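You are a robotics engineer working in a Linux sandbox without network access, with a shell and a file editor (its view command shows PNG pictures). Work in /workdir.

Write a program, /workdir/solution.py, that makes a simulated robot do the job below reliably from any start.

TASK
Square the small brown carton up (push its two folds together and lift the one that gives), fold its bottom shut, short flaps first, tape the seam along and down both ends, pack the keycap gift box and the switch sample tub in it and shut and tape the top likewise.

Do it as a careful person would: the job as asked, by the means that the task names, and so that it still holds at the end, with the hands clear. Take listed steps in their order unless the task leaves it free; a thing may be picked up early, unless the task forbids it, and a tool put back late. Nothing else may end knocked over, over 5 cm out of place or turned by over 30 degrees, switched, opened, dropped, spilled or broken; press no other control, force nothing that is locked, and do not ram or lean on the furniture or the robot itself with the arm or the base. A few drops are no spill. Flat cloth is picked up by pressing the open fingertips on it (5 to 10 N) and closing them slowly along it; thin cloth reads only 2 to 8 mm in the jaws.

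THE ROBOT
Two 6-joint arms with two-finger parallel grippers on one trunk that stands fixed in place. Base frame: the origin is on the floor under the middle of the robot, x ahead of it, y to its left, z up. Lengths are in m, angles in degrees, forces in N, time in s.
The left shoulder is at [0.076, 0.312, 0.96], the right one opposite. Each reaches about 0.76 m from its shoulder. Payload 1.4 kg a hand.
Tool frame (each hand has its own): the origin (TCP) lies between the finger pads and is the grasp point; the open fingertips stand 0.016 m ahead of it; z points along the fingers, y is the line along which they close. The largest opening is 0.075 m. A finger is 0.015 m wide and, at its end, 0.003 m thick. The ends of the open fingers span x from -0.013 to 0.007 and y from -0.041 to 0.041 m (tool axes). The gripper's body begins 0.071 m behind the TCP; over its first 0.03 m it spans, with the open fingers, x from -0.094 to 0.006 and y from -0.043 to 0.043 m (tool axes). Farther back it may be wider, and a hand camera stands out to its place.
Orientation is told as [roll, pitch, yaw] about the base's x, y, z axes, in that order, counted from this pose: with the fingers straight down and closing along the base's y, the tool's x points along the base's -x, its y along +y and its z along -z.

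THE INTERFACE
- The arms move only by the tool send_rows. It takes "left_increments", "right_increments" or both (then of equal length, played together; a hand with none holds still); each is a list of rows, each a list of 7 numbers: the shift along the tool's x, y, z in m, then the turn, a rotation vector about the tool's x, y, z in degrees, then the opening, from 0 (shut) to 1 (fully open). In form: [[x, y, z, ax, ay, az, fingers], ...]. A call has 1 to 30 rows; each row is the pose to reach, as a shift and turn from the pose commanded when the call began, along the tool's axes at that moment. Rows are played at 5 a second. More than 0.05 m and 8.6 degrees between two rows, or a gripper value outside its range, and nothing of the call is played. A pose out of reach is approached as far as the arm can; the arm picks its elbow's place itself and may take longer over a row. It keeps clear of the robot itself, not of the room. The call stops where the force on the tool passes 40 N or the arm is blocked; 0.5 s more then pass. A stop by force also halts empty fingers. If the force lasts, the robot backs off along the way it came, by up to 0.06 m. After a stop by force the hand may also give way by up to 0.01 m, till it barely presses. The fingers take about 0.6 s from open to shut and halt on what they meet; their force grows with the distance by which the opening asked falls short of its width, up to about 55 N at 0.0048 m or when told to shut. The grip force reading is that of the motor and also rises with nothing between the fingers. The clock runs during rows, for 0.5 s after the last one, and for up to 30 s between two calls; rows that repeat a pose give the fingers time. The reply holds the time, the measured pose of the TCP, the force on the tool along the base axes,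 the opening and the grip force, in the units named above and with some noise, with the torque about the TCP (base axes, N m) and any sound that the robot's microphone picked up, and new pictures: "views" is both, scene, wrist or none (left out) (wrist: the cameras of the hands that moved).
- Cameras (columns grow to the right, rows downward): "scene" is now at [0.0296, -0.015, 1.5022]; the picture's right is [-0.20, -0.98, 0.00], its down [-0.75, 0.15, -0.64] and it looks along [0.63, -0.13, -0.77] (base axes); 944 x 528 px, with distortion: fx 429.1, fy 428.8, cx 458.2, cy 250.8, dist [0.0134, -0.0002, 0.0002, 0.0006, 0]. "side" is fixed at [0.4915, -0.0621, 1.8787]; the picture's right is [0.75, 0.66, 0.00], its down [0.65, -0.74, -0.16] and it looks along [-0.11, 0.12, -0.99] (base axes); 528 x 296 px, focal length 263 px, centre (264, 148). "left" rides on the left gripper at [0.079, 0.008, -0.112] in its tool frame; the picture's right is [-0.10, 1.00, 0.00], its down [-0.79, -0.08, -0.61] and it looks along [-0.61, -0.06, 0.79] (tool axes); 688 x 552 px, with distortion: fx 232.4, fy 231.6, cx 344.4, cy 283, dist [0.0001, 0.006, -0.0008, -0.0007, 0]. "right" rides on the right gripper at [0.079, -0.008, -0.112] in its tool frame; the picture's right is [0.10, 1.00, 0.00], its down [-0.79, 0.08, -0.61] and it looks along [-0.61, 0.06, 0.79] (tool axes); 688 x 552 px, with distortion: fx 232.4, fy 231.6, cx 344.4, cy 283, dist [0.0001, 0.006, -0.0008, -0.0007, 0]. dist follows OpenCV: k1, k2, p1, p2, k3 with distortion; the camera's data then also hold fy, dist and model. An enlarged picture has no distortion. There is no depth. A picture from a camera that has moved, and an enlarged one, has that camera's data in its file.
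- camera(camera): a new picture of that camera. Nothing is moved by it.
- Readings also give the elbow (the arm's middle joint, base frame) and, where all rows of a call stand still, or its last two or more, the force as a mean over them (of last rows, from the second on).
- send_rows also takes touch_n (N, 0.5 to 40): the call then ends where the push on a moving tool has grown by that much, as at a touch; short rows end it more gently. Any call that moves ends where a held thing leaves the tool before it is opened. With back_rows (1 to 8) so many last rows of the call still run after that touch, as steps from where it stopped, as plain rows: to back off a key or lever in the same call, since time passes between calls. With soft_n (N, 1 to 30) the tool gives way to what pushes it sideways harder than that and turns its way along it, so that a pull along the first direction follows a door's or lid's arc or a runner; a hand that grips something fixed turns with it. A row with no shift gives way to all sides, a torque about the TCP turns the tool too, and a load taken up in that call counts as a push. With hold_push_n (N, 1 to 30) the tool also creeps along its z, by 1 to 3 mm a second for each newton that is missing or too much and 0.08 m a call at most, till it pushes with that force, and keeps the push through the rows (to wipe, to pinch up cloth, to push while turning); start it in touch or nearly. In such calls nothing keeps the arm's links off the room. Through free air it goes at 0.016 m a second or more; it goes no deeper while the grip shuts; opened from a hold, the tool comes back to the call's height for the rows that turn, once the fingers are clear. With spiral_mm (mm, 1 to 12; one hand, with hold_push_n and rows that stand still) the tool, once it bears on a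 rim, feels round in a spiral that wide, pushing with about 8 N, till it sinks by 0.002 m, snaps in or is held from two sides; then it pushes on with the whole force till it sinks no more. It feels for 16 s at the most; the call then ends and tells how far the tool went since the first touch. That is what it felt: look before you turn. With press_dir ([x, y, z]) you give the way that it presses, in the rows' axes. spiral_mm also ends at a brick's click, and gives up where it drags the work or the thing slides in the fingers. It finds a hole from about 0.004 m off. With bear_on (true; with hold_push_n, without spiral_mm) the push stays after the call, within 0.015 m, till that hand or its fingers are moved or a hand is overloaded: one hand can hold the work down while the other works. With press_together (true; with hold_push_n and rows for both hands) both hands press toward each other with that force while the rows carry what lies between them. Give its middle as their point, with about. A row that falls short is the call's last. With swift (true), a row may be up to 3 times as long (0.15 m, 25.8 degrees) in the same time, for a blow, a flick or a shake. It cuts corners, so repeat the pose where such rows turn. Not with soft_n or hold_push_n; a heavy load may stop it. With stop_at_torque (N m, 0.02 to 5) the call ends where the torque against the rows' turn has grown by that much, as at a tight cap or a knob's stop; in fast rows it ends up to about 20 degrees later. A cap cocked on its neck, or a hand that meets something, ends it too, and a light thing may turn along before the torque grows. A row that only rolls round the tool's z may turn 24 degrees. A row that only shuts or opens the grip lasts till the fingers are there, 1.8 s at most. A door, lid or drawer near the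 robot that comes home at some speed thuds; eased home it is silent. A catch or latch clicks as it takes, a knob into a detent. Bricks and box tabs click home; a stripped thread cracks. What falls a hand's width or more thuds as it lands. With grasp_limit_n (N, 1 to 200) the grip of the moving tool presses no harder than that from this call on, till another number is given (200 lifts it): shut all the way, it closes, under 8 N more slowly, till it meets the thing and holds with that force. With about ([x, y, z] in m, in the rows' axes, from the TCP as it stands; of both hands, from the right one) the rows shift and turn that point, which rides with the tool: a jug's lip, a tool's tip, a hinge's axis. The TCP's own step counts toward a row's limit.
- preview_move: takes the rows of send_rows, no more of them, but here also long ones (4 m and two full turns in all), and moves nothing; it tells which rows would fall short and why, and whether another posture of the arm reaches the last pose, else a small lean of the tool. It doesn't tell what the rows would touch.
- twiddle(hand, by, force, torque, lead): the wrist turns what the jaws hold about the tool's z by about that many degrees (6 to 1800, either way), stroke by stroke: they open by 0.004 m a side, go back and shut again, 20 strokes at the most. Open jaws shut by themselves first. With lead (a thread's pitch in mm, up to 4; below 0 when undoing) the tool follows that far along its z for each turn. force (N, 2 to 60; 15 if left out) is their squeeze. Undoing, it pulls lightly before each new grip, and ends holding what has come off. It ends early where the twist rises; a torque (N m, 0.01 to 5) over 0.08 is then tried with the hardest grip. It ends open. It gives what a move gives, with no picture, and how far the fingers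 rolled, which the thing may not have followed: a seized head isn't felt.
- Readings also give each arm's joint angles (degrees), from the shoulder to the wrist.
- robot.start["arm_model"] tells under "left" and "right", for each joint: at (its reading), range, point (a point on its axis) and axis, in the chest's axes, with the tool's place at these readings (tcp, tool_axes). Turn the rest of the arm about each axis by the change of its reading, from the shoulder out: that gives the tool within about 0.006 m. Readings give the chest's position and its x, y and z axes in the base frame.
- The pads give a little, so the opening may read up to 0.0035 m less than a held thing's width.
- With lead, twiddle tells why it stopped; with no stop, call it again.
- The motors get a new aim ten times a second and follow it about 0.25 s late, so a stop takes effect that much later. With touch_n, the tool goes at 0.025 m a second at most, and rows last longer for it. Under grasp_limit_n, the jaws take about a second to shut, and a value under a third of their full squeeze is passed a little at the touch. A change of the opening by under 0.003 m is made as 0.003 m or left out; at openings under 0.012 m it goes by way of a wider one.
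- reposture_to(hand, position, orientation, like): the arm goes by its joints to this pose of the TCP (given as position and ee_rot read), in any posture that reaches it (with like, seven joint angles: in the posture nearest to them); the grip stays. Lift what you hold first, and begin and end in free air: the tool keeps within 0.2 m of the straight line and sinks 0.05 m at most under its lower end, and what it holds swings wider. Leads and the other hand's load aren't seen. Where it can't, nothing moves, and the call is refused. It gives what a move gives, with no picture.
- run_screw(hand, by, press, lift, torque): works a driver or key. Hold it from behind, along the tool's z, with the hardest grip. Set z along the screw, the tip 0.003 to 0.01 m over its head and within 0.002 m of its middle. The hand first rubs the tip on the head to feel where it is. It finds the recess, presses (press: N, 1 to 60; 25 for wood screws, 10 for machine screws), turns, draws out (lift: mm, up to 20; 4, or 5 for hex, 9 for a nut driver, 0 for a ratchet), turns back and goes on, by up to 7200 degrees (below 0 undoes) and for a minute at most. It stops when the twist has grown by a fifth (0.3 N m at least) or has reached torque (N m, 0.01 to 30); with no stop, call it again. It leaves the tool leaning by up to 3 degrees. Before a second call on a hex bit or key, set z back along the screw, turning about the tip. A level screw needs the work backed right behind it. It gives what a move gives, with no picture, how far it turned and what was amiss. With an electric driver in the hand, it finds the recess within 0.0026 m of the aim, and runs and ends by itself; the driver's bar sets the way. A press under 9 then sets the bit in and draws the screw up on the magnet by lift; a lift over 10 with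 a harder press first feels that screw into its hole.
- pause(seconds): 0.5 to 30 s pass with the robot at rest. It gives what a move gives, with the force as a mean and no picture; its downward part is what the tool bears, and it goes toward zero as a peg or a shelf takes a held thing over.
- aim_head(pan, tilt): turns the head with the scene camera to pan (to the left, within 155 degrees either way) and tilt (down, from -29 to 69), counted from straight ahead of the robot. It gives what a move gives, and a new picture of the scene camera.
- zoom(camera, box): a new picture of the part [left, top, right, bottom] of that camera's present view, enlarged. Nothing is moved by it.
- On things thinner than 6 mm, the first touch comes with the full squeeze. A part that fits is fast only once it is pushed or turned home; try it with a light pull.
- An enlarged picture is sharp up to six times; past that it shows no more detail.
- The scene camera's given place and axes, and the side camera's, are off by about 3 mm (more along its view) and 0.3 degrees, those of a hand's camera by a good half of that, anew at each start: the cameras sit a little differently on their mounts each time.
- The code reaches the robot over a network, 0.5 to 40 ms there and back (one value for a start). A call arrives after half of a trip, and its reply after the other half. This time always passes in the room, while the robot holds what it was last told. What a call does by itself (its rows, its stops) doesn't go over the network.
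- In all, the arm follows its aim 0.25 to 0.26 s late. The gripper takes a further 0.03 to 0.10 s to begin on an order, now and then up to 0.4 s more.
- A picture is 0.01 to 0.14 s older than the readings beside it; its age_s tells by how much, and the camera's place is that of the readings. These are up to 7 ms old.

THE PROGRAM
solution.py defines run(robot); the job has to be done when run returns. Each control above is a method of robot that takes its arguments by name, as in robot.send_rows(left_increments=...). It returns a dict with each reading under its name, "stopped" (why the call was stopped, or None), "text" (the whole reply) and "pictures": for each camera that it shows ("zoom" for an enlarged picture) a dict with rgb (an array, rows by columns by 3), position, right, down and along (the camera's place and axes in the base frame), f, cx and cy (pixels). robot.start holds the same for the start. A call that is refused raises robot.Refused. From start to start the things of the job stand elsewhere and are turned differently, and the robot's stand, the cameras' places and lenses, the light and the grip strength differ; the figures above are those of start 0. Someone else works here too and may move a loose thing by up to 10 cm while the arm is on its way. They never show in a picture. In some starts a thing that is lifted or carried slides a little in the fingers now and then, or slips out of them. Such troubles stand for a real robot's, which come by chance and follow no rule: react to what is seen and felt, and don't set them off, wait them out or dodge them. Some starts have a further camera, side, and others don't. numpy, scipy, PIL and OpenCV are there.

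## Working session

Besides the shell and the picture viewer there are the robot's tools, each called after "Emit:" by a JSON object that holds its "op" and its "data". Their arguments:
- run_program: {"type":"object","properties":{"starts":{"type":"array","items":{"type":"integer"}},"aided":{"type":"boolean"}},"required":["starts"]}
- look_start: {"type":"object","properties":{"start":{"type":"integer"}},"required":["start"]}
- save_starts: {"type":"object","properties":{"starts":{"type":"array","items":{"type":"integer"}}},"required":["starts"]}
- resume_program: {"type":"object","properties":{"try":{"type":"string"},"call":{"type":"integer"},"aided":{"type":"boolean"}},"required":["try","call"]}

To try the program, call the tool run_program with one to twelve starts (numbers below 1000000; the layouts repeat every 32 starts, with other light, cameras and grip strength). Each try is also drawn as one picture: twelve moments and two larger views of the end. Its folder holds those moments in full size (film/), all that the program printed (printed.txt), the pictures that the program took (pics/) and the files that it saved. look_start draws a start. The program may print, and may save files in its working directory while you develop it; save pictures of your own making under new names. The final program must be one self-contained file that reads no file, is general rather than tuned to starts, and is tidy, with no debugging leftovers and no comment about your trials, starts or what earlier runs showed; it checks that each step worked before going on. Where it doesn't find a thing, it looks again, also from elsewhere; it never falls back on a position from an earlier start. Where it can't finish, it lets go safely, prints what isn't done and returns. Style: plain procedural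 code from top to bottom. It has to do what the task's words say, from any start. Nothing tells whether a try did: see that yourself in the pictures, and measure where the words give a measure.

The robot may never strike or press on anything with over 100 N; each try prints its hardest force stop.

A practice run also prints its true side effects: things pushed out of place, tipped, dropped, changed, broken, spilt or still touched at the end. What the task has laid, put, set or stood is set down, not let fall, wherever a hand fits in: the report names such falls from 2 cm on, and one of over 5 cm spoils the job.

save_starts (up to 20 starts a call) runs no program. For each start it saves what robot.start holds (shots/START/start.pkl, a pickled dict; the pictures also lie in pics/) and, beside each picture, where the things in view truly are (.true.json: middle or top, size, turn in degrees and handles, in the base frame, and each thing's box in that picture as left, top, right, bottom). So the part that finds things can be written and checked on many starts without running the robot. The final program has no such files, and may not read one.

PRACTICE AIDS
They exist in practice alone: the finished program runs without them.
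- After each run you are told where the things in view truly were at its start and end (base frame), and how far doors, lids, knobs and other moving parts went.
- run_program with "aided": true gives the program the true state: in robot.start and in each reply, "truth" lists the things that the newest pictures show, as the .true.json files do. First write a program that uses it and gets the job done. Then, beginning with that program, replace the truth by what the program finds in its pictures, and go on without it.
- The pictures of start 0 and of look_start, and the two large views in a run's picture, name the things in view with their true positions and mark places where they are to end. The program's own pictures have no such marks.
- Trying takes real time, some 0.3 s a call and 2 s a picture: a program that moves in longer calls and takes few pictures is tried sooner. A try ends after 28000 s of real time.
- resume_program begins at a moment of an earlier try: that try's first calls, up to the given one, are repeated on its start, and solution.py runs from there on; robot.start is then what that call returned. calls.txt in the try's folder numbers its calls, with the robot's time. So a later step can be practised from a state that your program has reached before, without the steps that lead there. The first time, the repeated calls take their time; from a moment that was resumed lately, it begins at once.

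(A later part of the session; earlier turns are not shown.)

View /workdir/tmp/m.jpg

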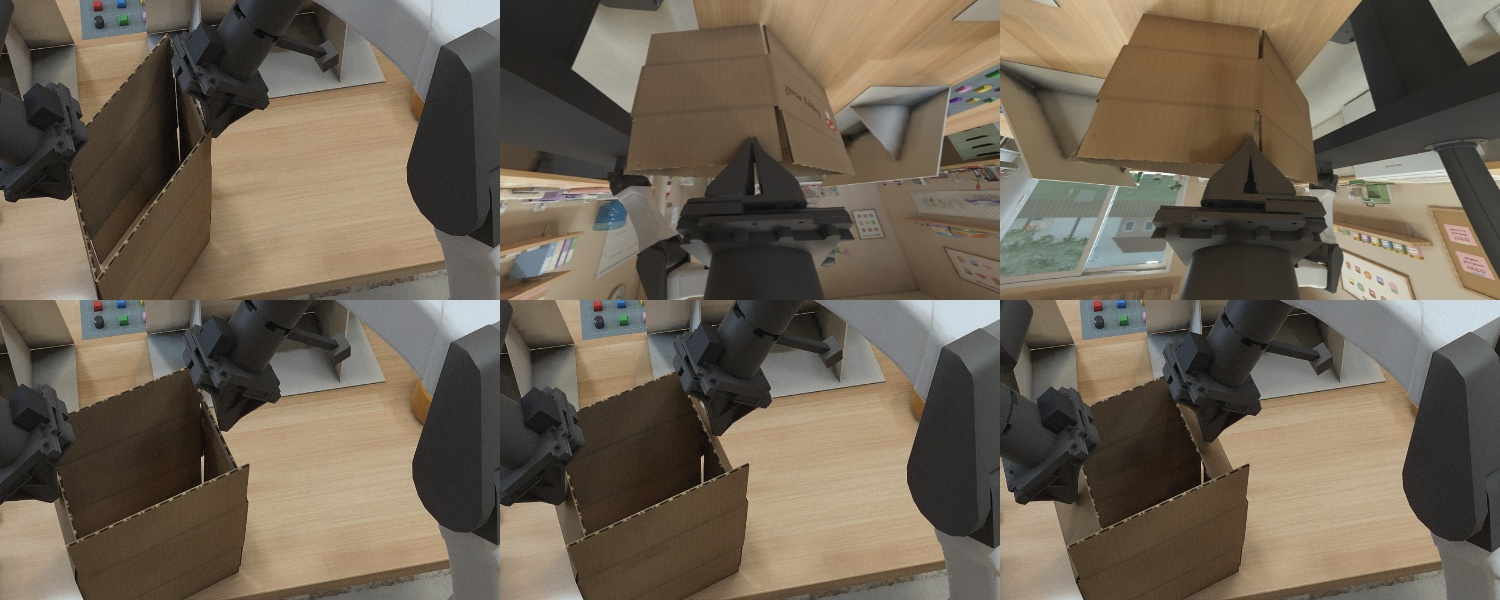

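```bash
cd /workdir; wc -l src/*.py; ls dev; ls runs | tail -8
```

```text
  392 src/a_base.py
  387 src/b_vision.py
  504 src/c_steps.py
  270 src/d_tape.py
   82 src/e_run.py
 1635 total
b.py
cal.py
cal2.py
crop.py
data.py
dry.py
dry1.py
e1.py
e10.py
e2.py
e3.py
e4.py
e5.py
e6.py
e7.py
e8.py
e9.py
ed.py
geo.py
go.sh
heard.py
kin.py
lay.py
lay2.py
lg.py
lib0.py
mk.sh
mont.py
off.py
refit.py
res.py
s1.py
s2.py
s3.py
shim.py
st1.py
st2.py
st2old.py
st2x.py
st3.py
st4.py
st5.py
st6.py
su.py
t1.py
t2.py
t3.py
t4.py
t5.py
t6.py
t7.py
t9.py
vis.py
x.py
x1.py
x2.py
xends.py
xlook.py
xr.py
xs.py
081_start6
081_start9
082_start22
082_start3
082_start5
082_start6
083_start22
084_start22
```

```bash
cd /workdir; cat src/c_steps.py
```

```text
# ---------------------------------------------------------------- looking round

ITEMS = ('gift box', 'tub')


def survey():
    """Finds the table's edge and the four things, and learns from the flat carton how far off each arm is."""
    park(*HANDS)
    S.head = call('aim_head', pan=-10, tilt=58)['pictures']['scene']
    before = scene_picture(vec(0.42, -0.17, TABLE), 0.62)
    S.edge = table_edge(before)
    flat = dict(shear=2, lying=True, sealed=False, far=0, left=0, near=0, right=0)
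    searches = {'carton': (SimpleNamespace(x=0.45, y=-0.17, yaw=0, **flat), (0.17, 0.25), 36),
                'gift box': (SimpleNamespace(x=0.48, y=0.12, yaw=0), (0.25, 0.28), 88),
                'tub': (SimpleNamespace(x=0.48, y=0.12, yaw=0), (0.25, 0.28), 0),
                'gun': (SimpleNamespace(x=0.53, y=-0.5, yaw=5), (0.18, 0.2), 32)}
    picture = studied(before)
    S.things = {name: fit(picture, name, *search) for name, search in searches.items()}
    for name, thing in S.things.items():
        if not plain_to_see(name, thing):
            find(name)
    views = {hand: [] for hand in HANDS}
    for hand in HANDS:
        for pose in viewpoints(hand):
            travel(hand, pose)
            views[hand].append(wrist_picture(hand))
        park(hand)
    carton = S.things['carton']
    check(apart(carton, find('carton')) < 0.005, 'the carton has been moved')
    for hand in HANDS:
        S.error[hand] = np.zeros(14)
        check(solve_error(hand, views[hand], before) > 0.35, f"the {hand} camera's pictures do not match the scene camera's")


def work_place():
    """Where the carton stands while its short flaps are folded and while it is packed."""
    far = np.interp(S.edge, [0.28, 0.38], [0, 1])
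    return dict(x=np.clip(0.41, S.edge + 0.08, S.edge + 0.175), y=-0.02 + 0.05 * far, yaw=10 + 10 * far)


def taping_place():
    """The seam runs aslant there, so that the tape gun passes between the leaflet stands, the robot and the left arm."""
    far = np.interp(S.edge, [0.235, 0.335], [0, 1])
    return dict(x=np.clip(0.44, S.edge + 0.095, S.edge + 0.178), y=-0.16 + 0.05 * far, yaw=38 + 14 * far)


def clearance(hand, pose, but=()):
    arm = balls(hand, pose, laden=False)
    return min(gap_to_block(arm, *block) for block in blocks(but))


def shut_on(hand, what, force, least, most):
    set_jaws(hand, 0, grasp_limit_n=force)
    S.least[hand] = least
    check(least < jaws(hand) < most, f'the {hand} hand has no hold of {what}')


def holds(hand):
    return S.held[hand] is not None and jaws(hand) > S.least[hand]


def take_along(hand, name, points):
    """Notes that the hand now carries a thing, given by balls round it."""
    p, R, _ = aim_of(hand)
    S.held[hand], S.load[hand] = name, [(*(R.T @ (ball[:3] - p)), ball[3]) for ball in points]


def release(hand, opening):
    set_jaws(hand, opening)
    S.held[hand], S.load[hand] = None, []


def lower(hand, most):
    """Lowers the hand till what it holds stands firm, which shows in the hand staying behind."""
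    start, lags = aim_of(hand), []
    for drop in np.arange(0.005, most, 0.005):
        move({hand: [shifted(start, -drop * UP)]})
        lags.append(tool(hand)[0][2] - aim_of(hand)[0][2])
        if len(lags) > 1 and lags[-1] - lags[-2] > 0.002 and lags[-1] > 0.005:
            move({hand: [shifted(start, (lags[-1] - drop - 0.001) * UP)]})
            return
    raise Trouble('nothing bears what is being set down')


def corners_of(name):
    middle, yaw, half = block_of(name)
    return [np.r_[middle + rz(yaw) @ (half * (2 * np.array(signs) - 1)), 0] for signs in np.ndindex(2, 2, 2)]


# ---------------------------------------------------------------- the gift box and the tub

def item_grip(name, thing, turn, lean=0, tilt=0):
    R = rz(thing.yaw + turn) @ ry(lean) @ rx(tilt) @ FINGERS_DOWN
    return at(thing, TABLE + SIZE[name][2] - 0.012 + 0.035 * abs(sin(tilt))), R, 1


def best_grip(name, thing, leans, tilts):
    """The most upright grip from above that the left hand can reach: its worth, turn, lean and tilt."""
    options = [(turn, lean, tilt) for turn in range(0, 360, 15 if name == 'tub' else 180) for lean in leans for tilt in tilts]
    worth = []
    for option in options:
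        grip = item_grip(name, thing, *option)
        poses = grip, raised('left', grip, 0.06)
        spare = margin('left', *poses)
        room = min(clearance('left', pose, but=[name]) for pose in poses) if spare > 3 else 0
        worth.append(min(spare, 12) - 0.2 * abs(option[1]) - 0.6 * abs(option[2]) - 100 * (room < 0.004))
    return max(worth), *options[np.argmax(worth)]


def pick_up(name, leans, tilts):
    """Takes an item with the left hand, after a last look from just above it; gives the lean of the grip."""
    for _ in range(4):
        thing = S.things[name]
        worth, *style = best_grip(name, thing, leans, tilts)
        check(worth > -50, f'the {name} is out of reach')
        travel('left', raised('left', item_grip(name, thing, *style), 0.06))
        seen = sighting(name, 'left') or find(name)
        S.things[name] = changed(seen, yaw=thing.yaw + wrap(seen.yaw - thing.yaw, 180))
        if apart(seen, thing) < 0.01 and abs(S.things[name].yaw - thing.yaw) < 6:
            break
    else:
        raise Trouble(f'the {name} does not stay in its place')
    grip = item_grip(name, S.things[name], *style)
    travel('left', raised('left', grip, 0.045))
    move({'left': [grip]}, step=0.015)
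    shut_on('left', f'the {name}', 10, 0.045, 0.058)
    take_along('left', name, corners_of(name))
    move({'left': [raised('left', shifted(grip, opening=0), 0.055)]}, step=0.015)
    check(holds('left'), f'the {name} has slipped out')
    return style[1]


def squaring_place():
    return dict(x=max(0.43, S.edge + 0.09), y=max(-0.16, S.things['gun'].y + 0.31), yaw=0)


def right_side(name):
    return min(corner[1] for corner in corners_of(name))


def handy(name):
    return right_side(name) > max(0.205, squaring_place()['y'] + 0.33) and best_grip(name, S.things[name], (0,), (0,))[0] > 8


def set_aside(name):
    """Moves an item to the best place that the hand can reach in the way that it has taken it."""
    find(name)
    lean = pick_up(name, range(-55, 11, 5), (0,) if name == 'tub' else range(-24, 25, 6))
    neighbours = [block_of(neighbour) for neighbour in S.things if neighbour != name]
    spots = [SimpleNamespace(x=x, y=y, yaw=0) for y in np.arange(0.265, 0.05, -0.025)
             for x in np.arange(S.edge + SIZE[name][0] / 2 + 0.015, min(0.56, S.edge + 0.25), 0.005)]

    def worth(spot):
        body = np.array([(spot.x + k * (SIZE[name][0] - 0.05) / 2, spot.y, TABLE + 0.02, 0.027) for k in (-1, 0, 1)])
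        gap = min(0.035, *(gap_to_block(body, *block) for block in neighbours))
        return 10 * gap - 2 * (gap < 0.012) + (spot.y > 0.23) - abs(spot.x - max(0.34, S.edge + 0.07) - 0.12 * (name == 'tub')) + spot.y

    spot = next((spot for spot in sorted(spots, key=worth, reverse=True) if best_grip(name, spot, (lean,), (0,))[0] > -50), None)
    check(spot, f'there is no place for the {name}')
    place = shifted(item_grip(name, spot, *best_grip(name, spot, (lean,), (0,))[1:]), opening=0)
    travel('left', raised('left', place, 0.055), but=[name])
    move({'left': [shifted(place, 0.012 * UP)]}, step=0.015)
    move({'left': [place]}, step=0.005)
    S.things[name] = spot
    release('left', 1)
    move({'left': [raised('left', shifted(place, opening=1), 0.06)]})
    S.things[name] = sighting(name, 'left') or find(name)
    check(apart(S.things[name], spot) < 0.03, f'the {name} is not where it was set down')


def make_room():
    """Sets the gift box and the tub aside, where they are out of the way and easy to take."""
    for name in 2 * sorted(ITEMS, key=lambda name: -S.things[name].y):
        if not handy(name):
            set_aside(name)
    stand_by('left')


# ---------------------------------------------------------------- squaring the carton up

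def slide_to(carton, goal):
    """Two fingertips on top of the flat or shut carton slide it over the table; it trails them a little."""
    top, spread = (TABLE + 0.012, vec(0, 0.12, 0)) if carton.lying else (hinge(carton, 'far')[0][2] + 0.002, vec(0.04, 0.08, 0))
    over = 1.05 if carton.lying else 1.2

    def on_top(hand, k, up=0, force=0):
        Y = rz(carton.yaw + k * (goal.yaw - carton.yaw))
        tip = (1 - k) * at(carton, top + up) + k * at(goal, top + up) + SIDE[hand] * Y @ spread
        out = heading(bearing(tip - shoulder(hand)))
        R = leaned(hand, tip, axes(0.3 * (out - SIDE[hand] * Y[:, 1]) - UP, -out), 14)
        return fingertips(hand, tip - 0.005 * R[:, 0], R, -force * UP)

    for hand in HANDS:
        travel(hand, on_top(hand, 0, 0.03))
    check_unmoved('carton')
    move({hand: [on_top(hand, 0, 0, 4)] for hand in HANDS}, step=0.006)
    move({hand: [on_top(hand, k, 0, 4) for k in np.linspace(0, over, 12)] for hand in HANDS}, step=0.008, turn=3)
    move({hand: [on_top(hand, over, 0.04)] for hand in HANDS}, step=0.01)
    S.things['carton'] = goal
    stand_by(*HANDS)


def fold_line(carton):
    """Of a lying carton: the middle of its left lower crease, and the way along its lower wall."""
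    right = -heading(carton.yaw + 90)
    return at(carton, TABLE) - (0.11 + 0.075 * cos(carton.shear)) * right, right


def rising_fold(crease, right, shear):
    """Where the right fold is when the walls have opened so far."""
    return crease + (0.22 + 0.15 * cos(shear)) * right + (BOARD + 0.15 * sin(shear)) * UP


def anchor(crease, yaw, shear, push=0, press=0):
    """The shut left fingertips on the table, as a stop for the left fold."""
    right = -heading(yaw + 90)
    R = leaned('left', crease, rpy(-np.interp(shear, [70, 105], [33, 52]), 0, yaw))
    return fingertips('left', crease - 0.007 * right, R, push * right - press * UP)


def crack_open(carton, push, height):
    """The left fingers stand against the left fold; the right ones push the right fold toward it and lift it."""
    crease, right = fold_line(carton)
    start = crease + 0.39 * right

    def stop(force):
        return anchor(crease, carton.yaw, 0, 0.9 * force, 8 + 0.4 * force)

    def pusher(tip, force=0 * UP):
        return fingertips('right', tip, leaned('right', tip, rpy(16, 0, carton.yaw)), force)

    def lifter(shear, force, back=0):
        return pusher(rising_fold(felt, right, shear) + back * right, -force * right)

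    travel('left', anchor(crease + 0.05 * UP, carton.yaw, 0))
    travel('right', pusher(start + 0.05 * UP))
    check_unmoved('carton')
    move({'left': [anchor(crease + 0.015 * UP, carton.yaw, 0)], 'right': [pusher(start + 0.015 * UP)]})
    move({'left': [anchor(crease - 0.003 * UP, carton.yaw, 0), stop(0)], 'right': [pusher(start), pusher(start, -1.5 * UP)]}, step=0.005)
    # The right fingertips feel where the table is, and where the fold is once the carton lies against the left ones.
    level = (tip_of('right')[2] - TABLE) * UP
    move({'left': [stop(4)], 'right': [pusher(crease + 0.356 * right + level + 0.003 * UP)]}, step=0.005)
    felt = crease + level + ((tip_of('right') - crease) @ right - 0.371) * right
    move({'left': [stop(0), stop(0), stop(4), stop(6), stop(push), stop(push), stop(8), stop(8)],
          'right': [lifter(0, 0, 0.01), lifter(height, 0, 0.008), lifter(height, 4), lifter(5.4, 7), lifter(5.4, push), lifter(13, push),
                    lifter(24, 8), lifter(30, 8)]}, step=0.005)
    S.things['carton'] = sighting('carton', turn=4, shear=(2, 45)) or carton
    check(S.things['carton'].shear > 10, 'the fold did not give')
    move({'right': [lifter(shear, np.interp(shear, [30, 55], [8, 4])) for shear in range(33, 58, 3)]
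          + [lifter(shear, 2, np.interp(shear, [10, 30], [0.03, 0])) for shear in range(52, 7, -4)]})
    move({'left': [anchor(crease + 0.04 * UP - 0.008 * right, carton.yaw, 0)], 'right': [shifted(aim_of('right'), 0.06 * UP + 0.02 * right)]})
    S.things['carton'] = changed(S.things['carton'], shear=16)


def fork(crease, yaw, shear, up=None, back=0, press=None):
    """The open right jaws astride the right fold."""
    right = -heading(yaw + 90)
    up = np.interp(shear, [17, 40, 60, 95, 112], [0.002, 0.006, 0.006, 0.001, 0]) if up is None else up
    press = np.interp(shear, [95, 110, 130], [0, 4, 3]) if press is None else press
    push = np.interp(shear, [15, 45, 70, 110, 130], [7, 6, 2, 1.5, 0]) * (back == 0)
    wall = max(shear, 75)
    lower = rising_fold(crease, right, shear) + BOARD * UP + (0.003 * sin(wall) + back) * right
    lower -= (0.075 * sin(15) - up) * (UP + right * cos(wall) / sin(wall))
    tip = lower - 0.0375 * (cos(15) * right - sin(15) * UP)
    R = leaned('right', tip, rz(yaw) @ rx(15) @ ry(-np.interp(shear, [15, 80], [3, 20])) @ FINGERS_DOWN)
    return fingertips('right', tip, R, -push * right - press * UP, 1)


def open_out(carton, hold):
    """Raises the right fold and bends the walls past square, so that they spring back to it."""
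    crease, right = fold_line(carton)
    shears, pushed = np.arange(carton.shear, 110, 2.4), crease - 0.003 * right
    ready = fork(crease, carton.yaw, carton.shear, back=0.015)
    travel('left', anchor(crease + 0.04 * UP - 0.008 * right, carton.yaw, carton.shear))
    travel('right', shifted(ready, 0.05 * UP))
    move({'left': [anchor(crease + up * UP, carton.yaw, carton.shear, 0, press) for up, press in ((0.01, 0), (-0.003, 0), (0, 6))],
          'right': [shifted(ready, 0.01 * UP), ready, ready]}, step=0.008)
    ways = {'left': [anchor(crease, carton.yaw, shear, np.interp(shear, [15, 45, 70], [6, 5, 2]), np.interp(shear, [45, 80], [10, 4]))
                     for shear in shears],
            'right': [fork(pushed, carton.yaw, shear) for shear in shears]}
    move({hand: ways[hand][:1] for hand in HANDS}, step=0.004)
    send(ways)
    move({'left': [anchor(crease - 0.035 * right + 0.025 * UP, carton.yaw, 110), anchor(crease - 0.15 * right + 0.11 * UP, carton.yaw, 70)]})
    send({'right': [fork(pushed, carton.yaw, shear) for shear in range(112, 141, 2)]})
    call('pause', seconds=hold)
    send({'right': [fork(pushed, carton.yaw, shear, np.interp(shear, [90, 115], [0.008, 0])) for shear in range(138, 70, -3)]})
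    move({'right': [shifted(aim_of('right'), 0.05 * UP + 0.02 * right)]})
    x, y, _ = crease + 0.11 * right
    S.things['carton'] = changed(carton, x=x, y=y, shear=88)


def square_up():
    carton = find('carton', shear=(2, 100))
    if carton.shear < 10:
        place = changed(carton, **squaring_place())
        if apart(carton, place) > 0.025 or abs(carton.yaw) > 6:
            slide_to(carton, place)
            carton = find('carton')
        crack_open(carton, 18 + 2 * S.tries, (1.1, 0.6, 1.6)[S.tries])
        carton = find('carton', shear=(2, 60))
        check(carton.shear > 10, 'the carton fell flat again')
    if carton.shear < 87:
        open_out(carton, 6 + 8 * S.tries)
    stand_by(*HANDS)
    check(abs(find('carton', shear=(2, 110)).shear - 90) < 4.5, 'the carton is not square')


# ---------------------------------------------------------------- moving the carton by a long flap

def on_flap(crease, M, slant, opening=0):
    """The left jaws, slanting, on a long flap; M has the flap's normal as x and the way from its crease to its edge as z."""
    z = -M @ vec(0, sin(slant), cos(slant))
    return crease + M @ vec(0, 0.0003 * slant, 0.04), axes(z, np.cross(M[:, 0], z)), opening


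def stand_up():
    """Takes the lying carton by its upper flap and stands it with that end up."""
    carton = find('carton', far=(-20, 20))
    goal = changed(carton, **work_place(), lying=False, far=0, near=0)
    start, end = hinge(carton, 'far')[0], hinge(goal, 'far')[0]

    def plan(slant, bend):
        M = rz(carton.yaw) @ ry(bend - 90)
        grip = on_flap(start + 0.001 * UP, M, slant, 0.2)
        astride = shifted(grip, min(0, 0.024 - FLAP * sin(bend)) * M[:, 0], opening=1)
        swing = []
        for k in np.linspace(0, 1, 9):
            M = rz(carton.yaw + k * (goal.yaw - carton.yaw)) @ ry((1 - k) * (bend - 90))
            lowest = min((M @ vec(x, 0, z))[2] for x in (0, -0.15) for z in (TABLE - end[2], FLAP))
            x, y, _ = start + k * (end - start)
            swing.append(on_flap(vec(x, y, TABLE + 0.05 - lowest), M, slant))
        return [shifted(astride, 0.018 * UP, 0.075), shifted(astride, back=0.055), astride, grip, *swing,
                *(on_flap(end + up * UP, rz(goal.yaw) @ ry(angle), slant) for up, angle in ((0.035, 0), (0, 18)))]

    def worth(style):
        poses = plan(*style)
        room = min(clearance('left', pose, but=S.things) for pose in poses[:5])
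        return min(12, margin('left', *poses)) + 1000 * min(room, 0.02) - 0.05 * style[0] - 0.15 * style[1]

    poses = plan(*max(itertools.product(range(30, 51, 5), range(10, 40, 4)), key=worth))
    stand_by('right')
    travel('left', poses[0])
    check_unmoved('carton')
    move({'left': poses[1:3]}, step=0.02)
    send({'left': [shifted(poses[2], k * (poses[3][0] - poses[2][0]), opening=1 - 0.85 * k) for k in np.linspace(0.2, 1, 5)]})
    shut_on('left', 'the flap', 20, 0.001, 0.025)
    take_along('left', 'carton', corners_of('carton'))
    move({'left': poses[4:-1]}, step=0.02)
    check(holds('left'), 'the flap has slipped out')
    S.things['carton'] = goal
    lower('left', 0.06)
    # The carton's weight has bent the flap inward, where it would be in the short flaps' way.
    p, R, _ = aim_of('left')
    bent, free = ((end + Q @ (p - end), Q @ R, 0) for Q in (turn_by(angle * heading(goal.yaw + 90)) for angle in (18, 3)))
    move({'left': [bent]}, turn=4)
    release('left', 0.5)
    move({'left': [shifted(free, opening=0.8), shifted(free, back=0.075, opening=0.8)]})
    stand_by('left')


def drag_to(place):
    """Takes the standing carton by a long flap and brings it to another place."""
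    carton = find('carton', far=(-20, 20), near=(-20, 20))
    if apart(carton, SimpleNamespace(**place)) < 0.02 and abs(carton.yaw - place['yaw']) < 6:
        return
    stages = [changed(carton, **{key: getattr(carton, key) + k * (place[key] - getattr(carton, key)) for key in place})
              for k in np.linspace(0, 1, 5)]
    lift = (0.002 if carton.sealed else 0.012) * UP

    def plan(flap, slant):
        grips = [on_flap(hinge(stage, flap)[0] - 0.001 * UP, rz(stage.yaw), slant) for stage in stages]
        return [shifted(grips[0], back=0.075, opening=0.8), shifted(grips[0], opening=0.8), *(shifted(grip, lift) for grip in grips),
                grips[-1], shifted(grips[-1], back=0.09, opening=0.8)]

    options = [(flap, slant) for flap in ('far', 'near') for slant in (25, 30, 35, 40, 45)]
    poses = plan(*max(options, key=lambda o: min(10, margin('left', *plan(*o))) - 0.1 * o[1]))
    stand_by('right')
    travel('left', poses[0])
    check_unmoved('carton')
    move({'left': poses[1:2]}, step=0.02)
    shut_on('left', 'the flap', 25, 0.001, 0.008)
    take_along('left', 'carton', corners_of('carton'))
    move({'left': poses[2:-1]}, step=0.012, turn=4)
    S.things['carton'] = stages[-1]
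    release('left', 0.8)
    move({'left': poses[-1:]}, step=0.025)
    stand_by('left')
    carton = find('carton', far=(-20, 20), near=(-20, 20))
    check(apart(carton, stages[-1]) < 0.025 and abs(carton.yaw - place['yaw']) < 8, 'the carton did not come along')


def turn_for_taping():
    drag_to(taping_place())


# ---------------------------------------------------------------- folding the flaps

def on_fold(hand, carton, style, angle, radius, out=0, force=0):
    """Shut fingertips on the outside of a flap that stands at this angle."""
    flap, offset, leans, sides, turn = style
    crease, inward = hinge(carton, flap)
    along, normal = np.cross(UP, inward), sin(angle) * UP - cos(angle) * inward
    lean, side = (np.tan(np.radians(np.interp(angle, [0, 90, 150], values))) for values in (leans, sides))
    tip = crease + offset * along + radius * (sin(angle) * inward + cos(angle) * UP) + out * normal
    R = leaned(hand, tip, axes(lean * inward + side * along - UP, rz(turn) @ -inward), 14)
    tip += (0.002 + 0.01 * abs(R[:, 0] @ normal) + 0.002 * abs(R[:, 1] @ normal)) * normal + 0.003 * R[:, 0]
    return fingertips(hand, tip, R, -force * normal)


def fold_pair(carton, styles, top, hold, radius, force):
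    """Both hands fold two facing flaps at once, so that the pushes cancel, and let them spring back."""
    rest, first = max(30, top - 90), min(getattr(carton, style[0]) for style in styles.values())
    lead = dict.fromkeys(HANDS, 0)

    def pose(hand, angle, out=0, push=0):
        fold = on_fold(hand, carton, styles[hand], angle, np.interp(angle, [30, 90], [radius + 0.005, radius]), out, push)
        return shifted(fold, lead[hand] * np.interp(angle, [70, 110], [1, 0]) * (push > 0) * hinge(carton, styles[hand][0])[1])

    def push_through(angles):
        move({hand: [pose(hand, angle, push=force * np.interp(angle, [first, first + 20], [0, 1])) for angle in angles] for hand in HANDS})

    for hand in HANDS:
        travel(hand, on_fold(hand, carton, styles[hand], first, 0.1 if first < 30 else 0.055, 0.035))
    check_unmoved('carton')
    move({hand: [on_fold(hand, carton, styles[hand], first, 0.06, 0.025), pose(hand, first, 0.01)] for hand in HANDS}, step=0.02)
    angle = first
    while angle < 68:
        push_through([angle + 5, angle + 10])
        angle += 10
        # A hand that stays behind would slide down its flap, so it is given a lead.
        for hand in HANDS:
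            p, R, _ = pose(hand, angle)
            miss = (p + 0.016 * R[:, 2] - tip_of(hand)) @ hinge(carton, styles[hand][0])[1]
            lead[hand] = np.clip(lead[hand] + miss, -0.01, 0.025)
    push_through(np.arange(top, angle, -6)[::-1])
    if hold:
        call('pause', seconds=hold)
    move({hand: [pose(hand, top + k * (rest - top), 0.015 * k) for k in np.linspace(0, 1, 10)]
          + [on_fold(hand, carton, styles[hand], rest, 0.065, 0.045)] for hand in HANDS})


def fold_short_flaps():
    """Folds the short flaps so far past flat that they stay down."""
    drag_to(work_place())
    carton = find('carton', left=(-20, 110), right=(-20, 110), **({} if S.things['carton'].sealed else {'shear': (74, 104)}))
    fold_pair(carton, {hand: (hand, 0, (34, 32, 17), (0, 0, 0), 0) for hand in HANDS}, 152 + 3 * S.tries, 10, 0.05, 3.5)
    S.things['carton'] = changed(carton, left=92, right=92, shear=90)
    stand_by(*HANDS)
    carton = find('carton', left=(-20, 110), right=(-20, 110))
    check(min(carton.left, carton.right) > 84, 'a short flap stands up again')


def astride_seam(carton, opening, up=0, force=0):
    """The open left fingertips, one on each long flap."""
    R = rpy(0, -35, carton.yaw - 90)
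    tip = at(carton, hinge(carton, 'far')[0][2] + 0.004 + up) + 0.07 * heading(carton.yaw + 90)
    return fingertips('left', tip - 0.007 * R[:, 0], R, -force * UP, opening)


def beside_seam(carton, up=0, force=0):
    """The shut left fingertips on the far long flap, leaning out of the tape gun's way."""
    Y = rz(carton.yaw)
    z = unit(Y @ vec(-1.6, -1, -1))
    R = axes(z, np.cross(Y[:, 0], z))
    return fingertips('left', at(carton, hinge(carton, 'far')[0][2] + 0.002 + up) + Y @ vec(0.058, 0.07, 0), R, -force * UP)


def break_crease(carton, flap):
    """Bends a long flap in with the left jaws; a push against its fresh crease would shove the carton away."""
    def grip(angle, slant):
        return on_flap(hinge(carton, flap)[0] - 0.001 * UP, rz(carton.yaw) @ ry(angle if flap == 'near' else -angle), slant)

    first = getattr(carton, flap)
    slant = max(range(20, 50, 5), key=lambda slant: min(10, margin('left', shifted(grip(first, slant), back=0.075), grip(44, slant))) - 0.1 * slant)
    travel('left', shifted(grip(first, slant), back=0.075, opening=0.6))
    move({'left': [shifted(grip(first, slant), opening=0.6), shifted(grip(first, slant), opening=0.15)]}, step=0.02)
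    shut_on('left', 'the flap', 25, 0.001, 0.008)
    move({'left': [grip(angle, slant) for angle in (*np.linspace(first, 44, 8), 44, 34, 27, 20)]})
    move({'left': [shifted(grip(20, slant), back=back, opening=0.45) for back in (0, 0, 0.09)]}, step=0.025)
    S.things['carton'] = changed(carton, **{flap: 20})
    stand_by('left')
    carton = find('carton', far=(-20, 95), near=(-20, 95))
    check(getattr(carton, flap) > 12, 'a long flap did not bend')
    return carton


def fold_long_flaps():
    """Folds the long flaps in and holds them shut with the left hand."""
    carton = find('carton', far=(-20, 95), near=(-20, 95))
    for flap in ('near', 'far'):
        if getattr(carton, flap) < 12:
            carton = break_crease(carton, flap)
    if min(carton.far, carton.near) < 33:
        styles = {'left': ('far', -0.015, (15, 12, 0), (40, 30, 0), 90), 'right': ('near', -0.015, (18, 14, 0), (0, 0, 0), -90)}
        fold_pair(carton, styles, 88, 0, 0.048, 5.5)
        S.things['carton'] = changed(carton, far=42, near=42)
        stand_by(*HANDS)
        carton = find('carton', far=(-20, 95), near=(-20, 95))
        check(min(carton.far, carton.near) > 33, 'a long flap did not fold')
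    travel('left', astride_seam(carton, 1, 0.065))
    move({'left': [astride_seam(carton, 1, 0, 9), astride_seam(carton, 0.5, 0, 9)]}, step=0.006)
    move({'left': [astride_seam(carton, 0.5, -0.004, 16)]}, step=0.005)
    S.things['carton'] = changed(carton, far=90, near=90)
    check(tip_of('left')[2] < hinge(carton, 'far')[0][2] + 0.014, 'the long flaps do not shut')
```

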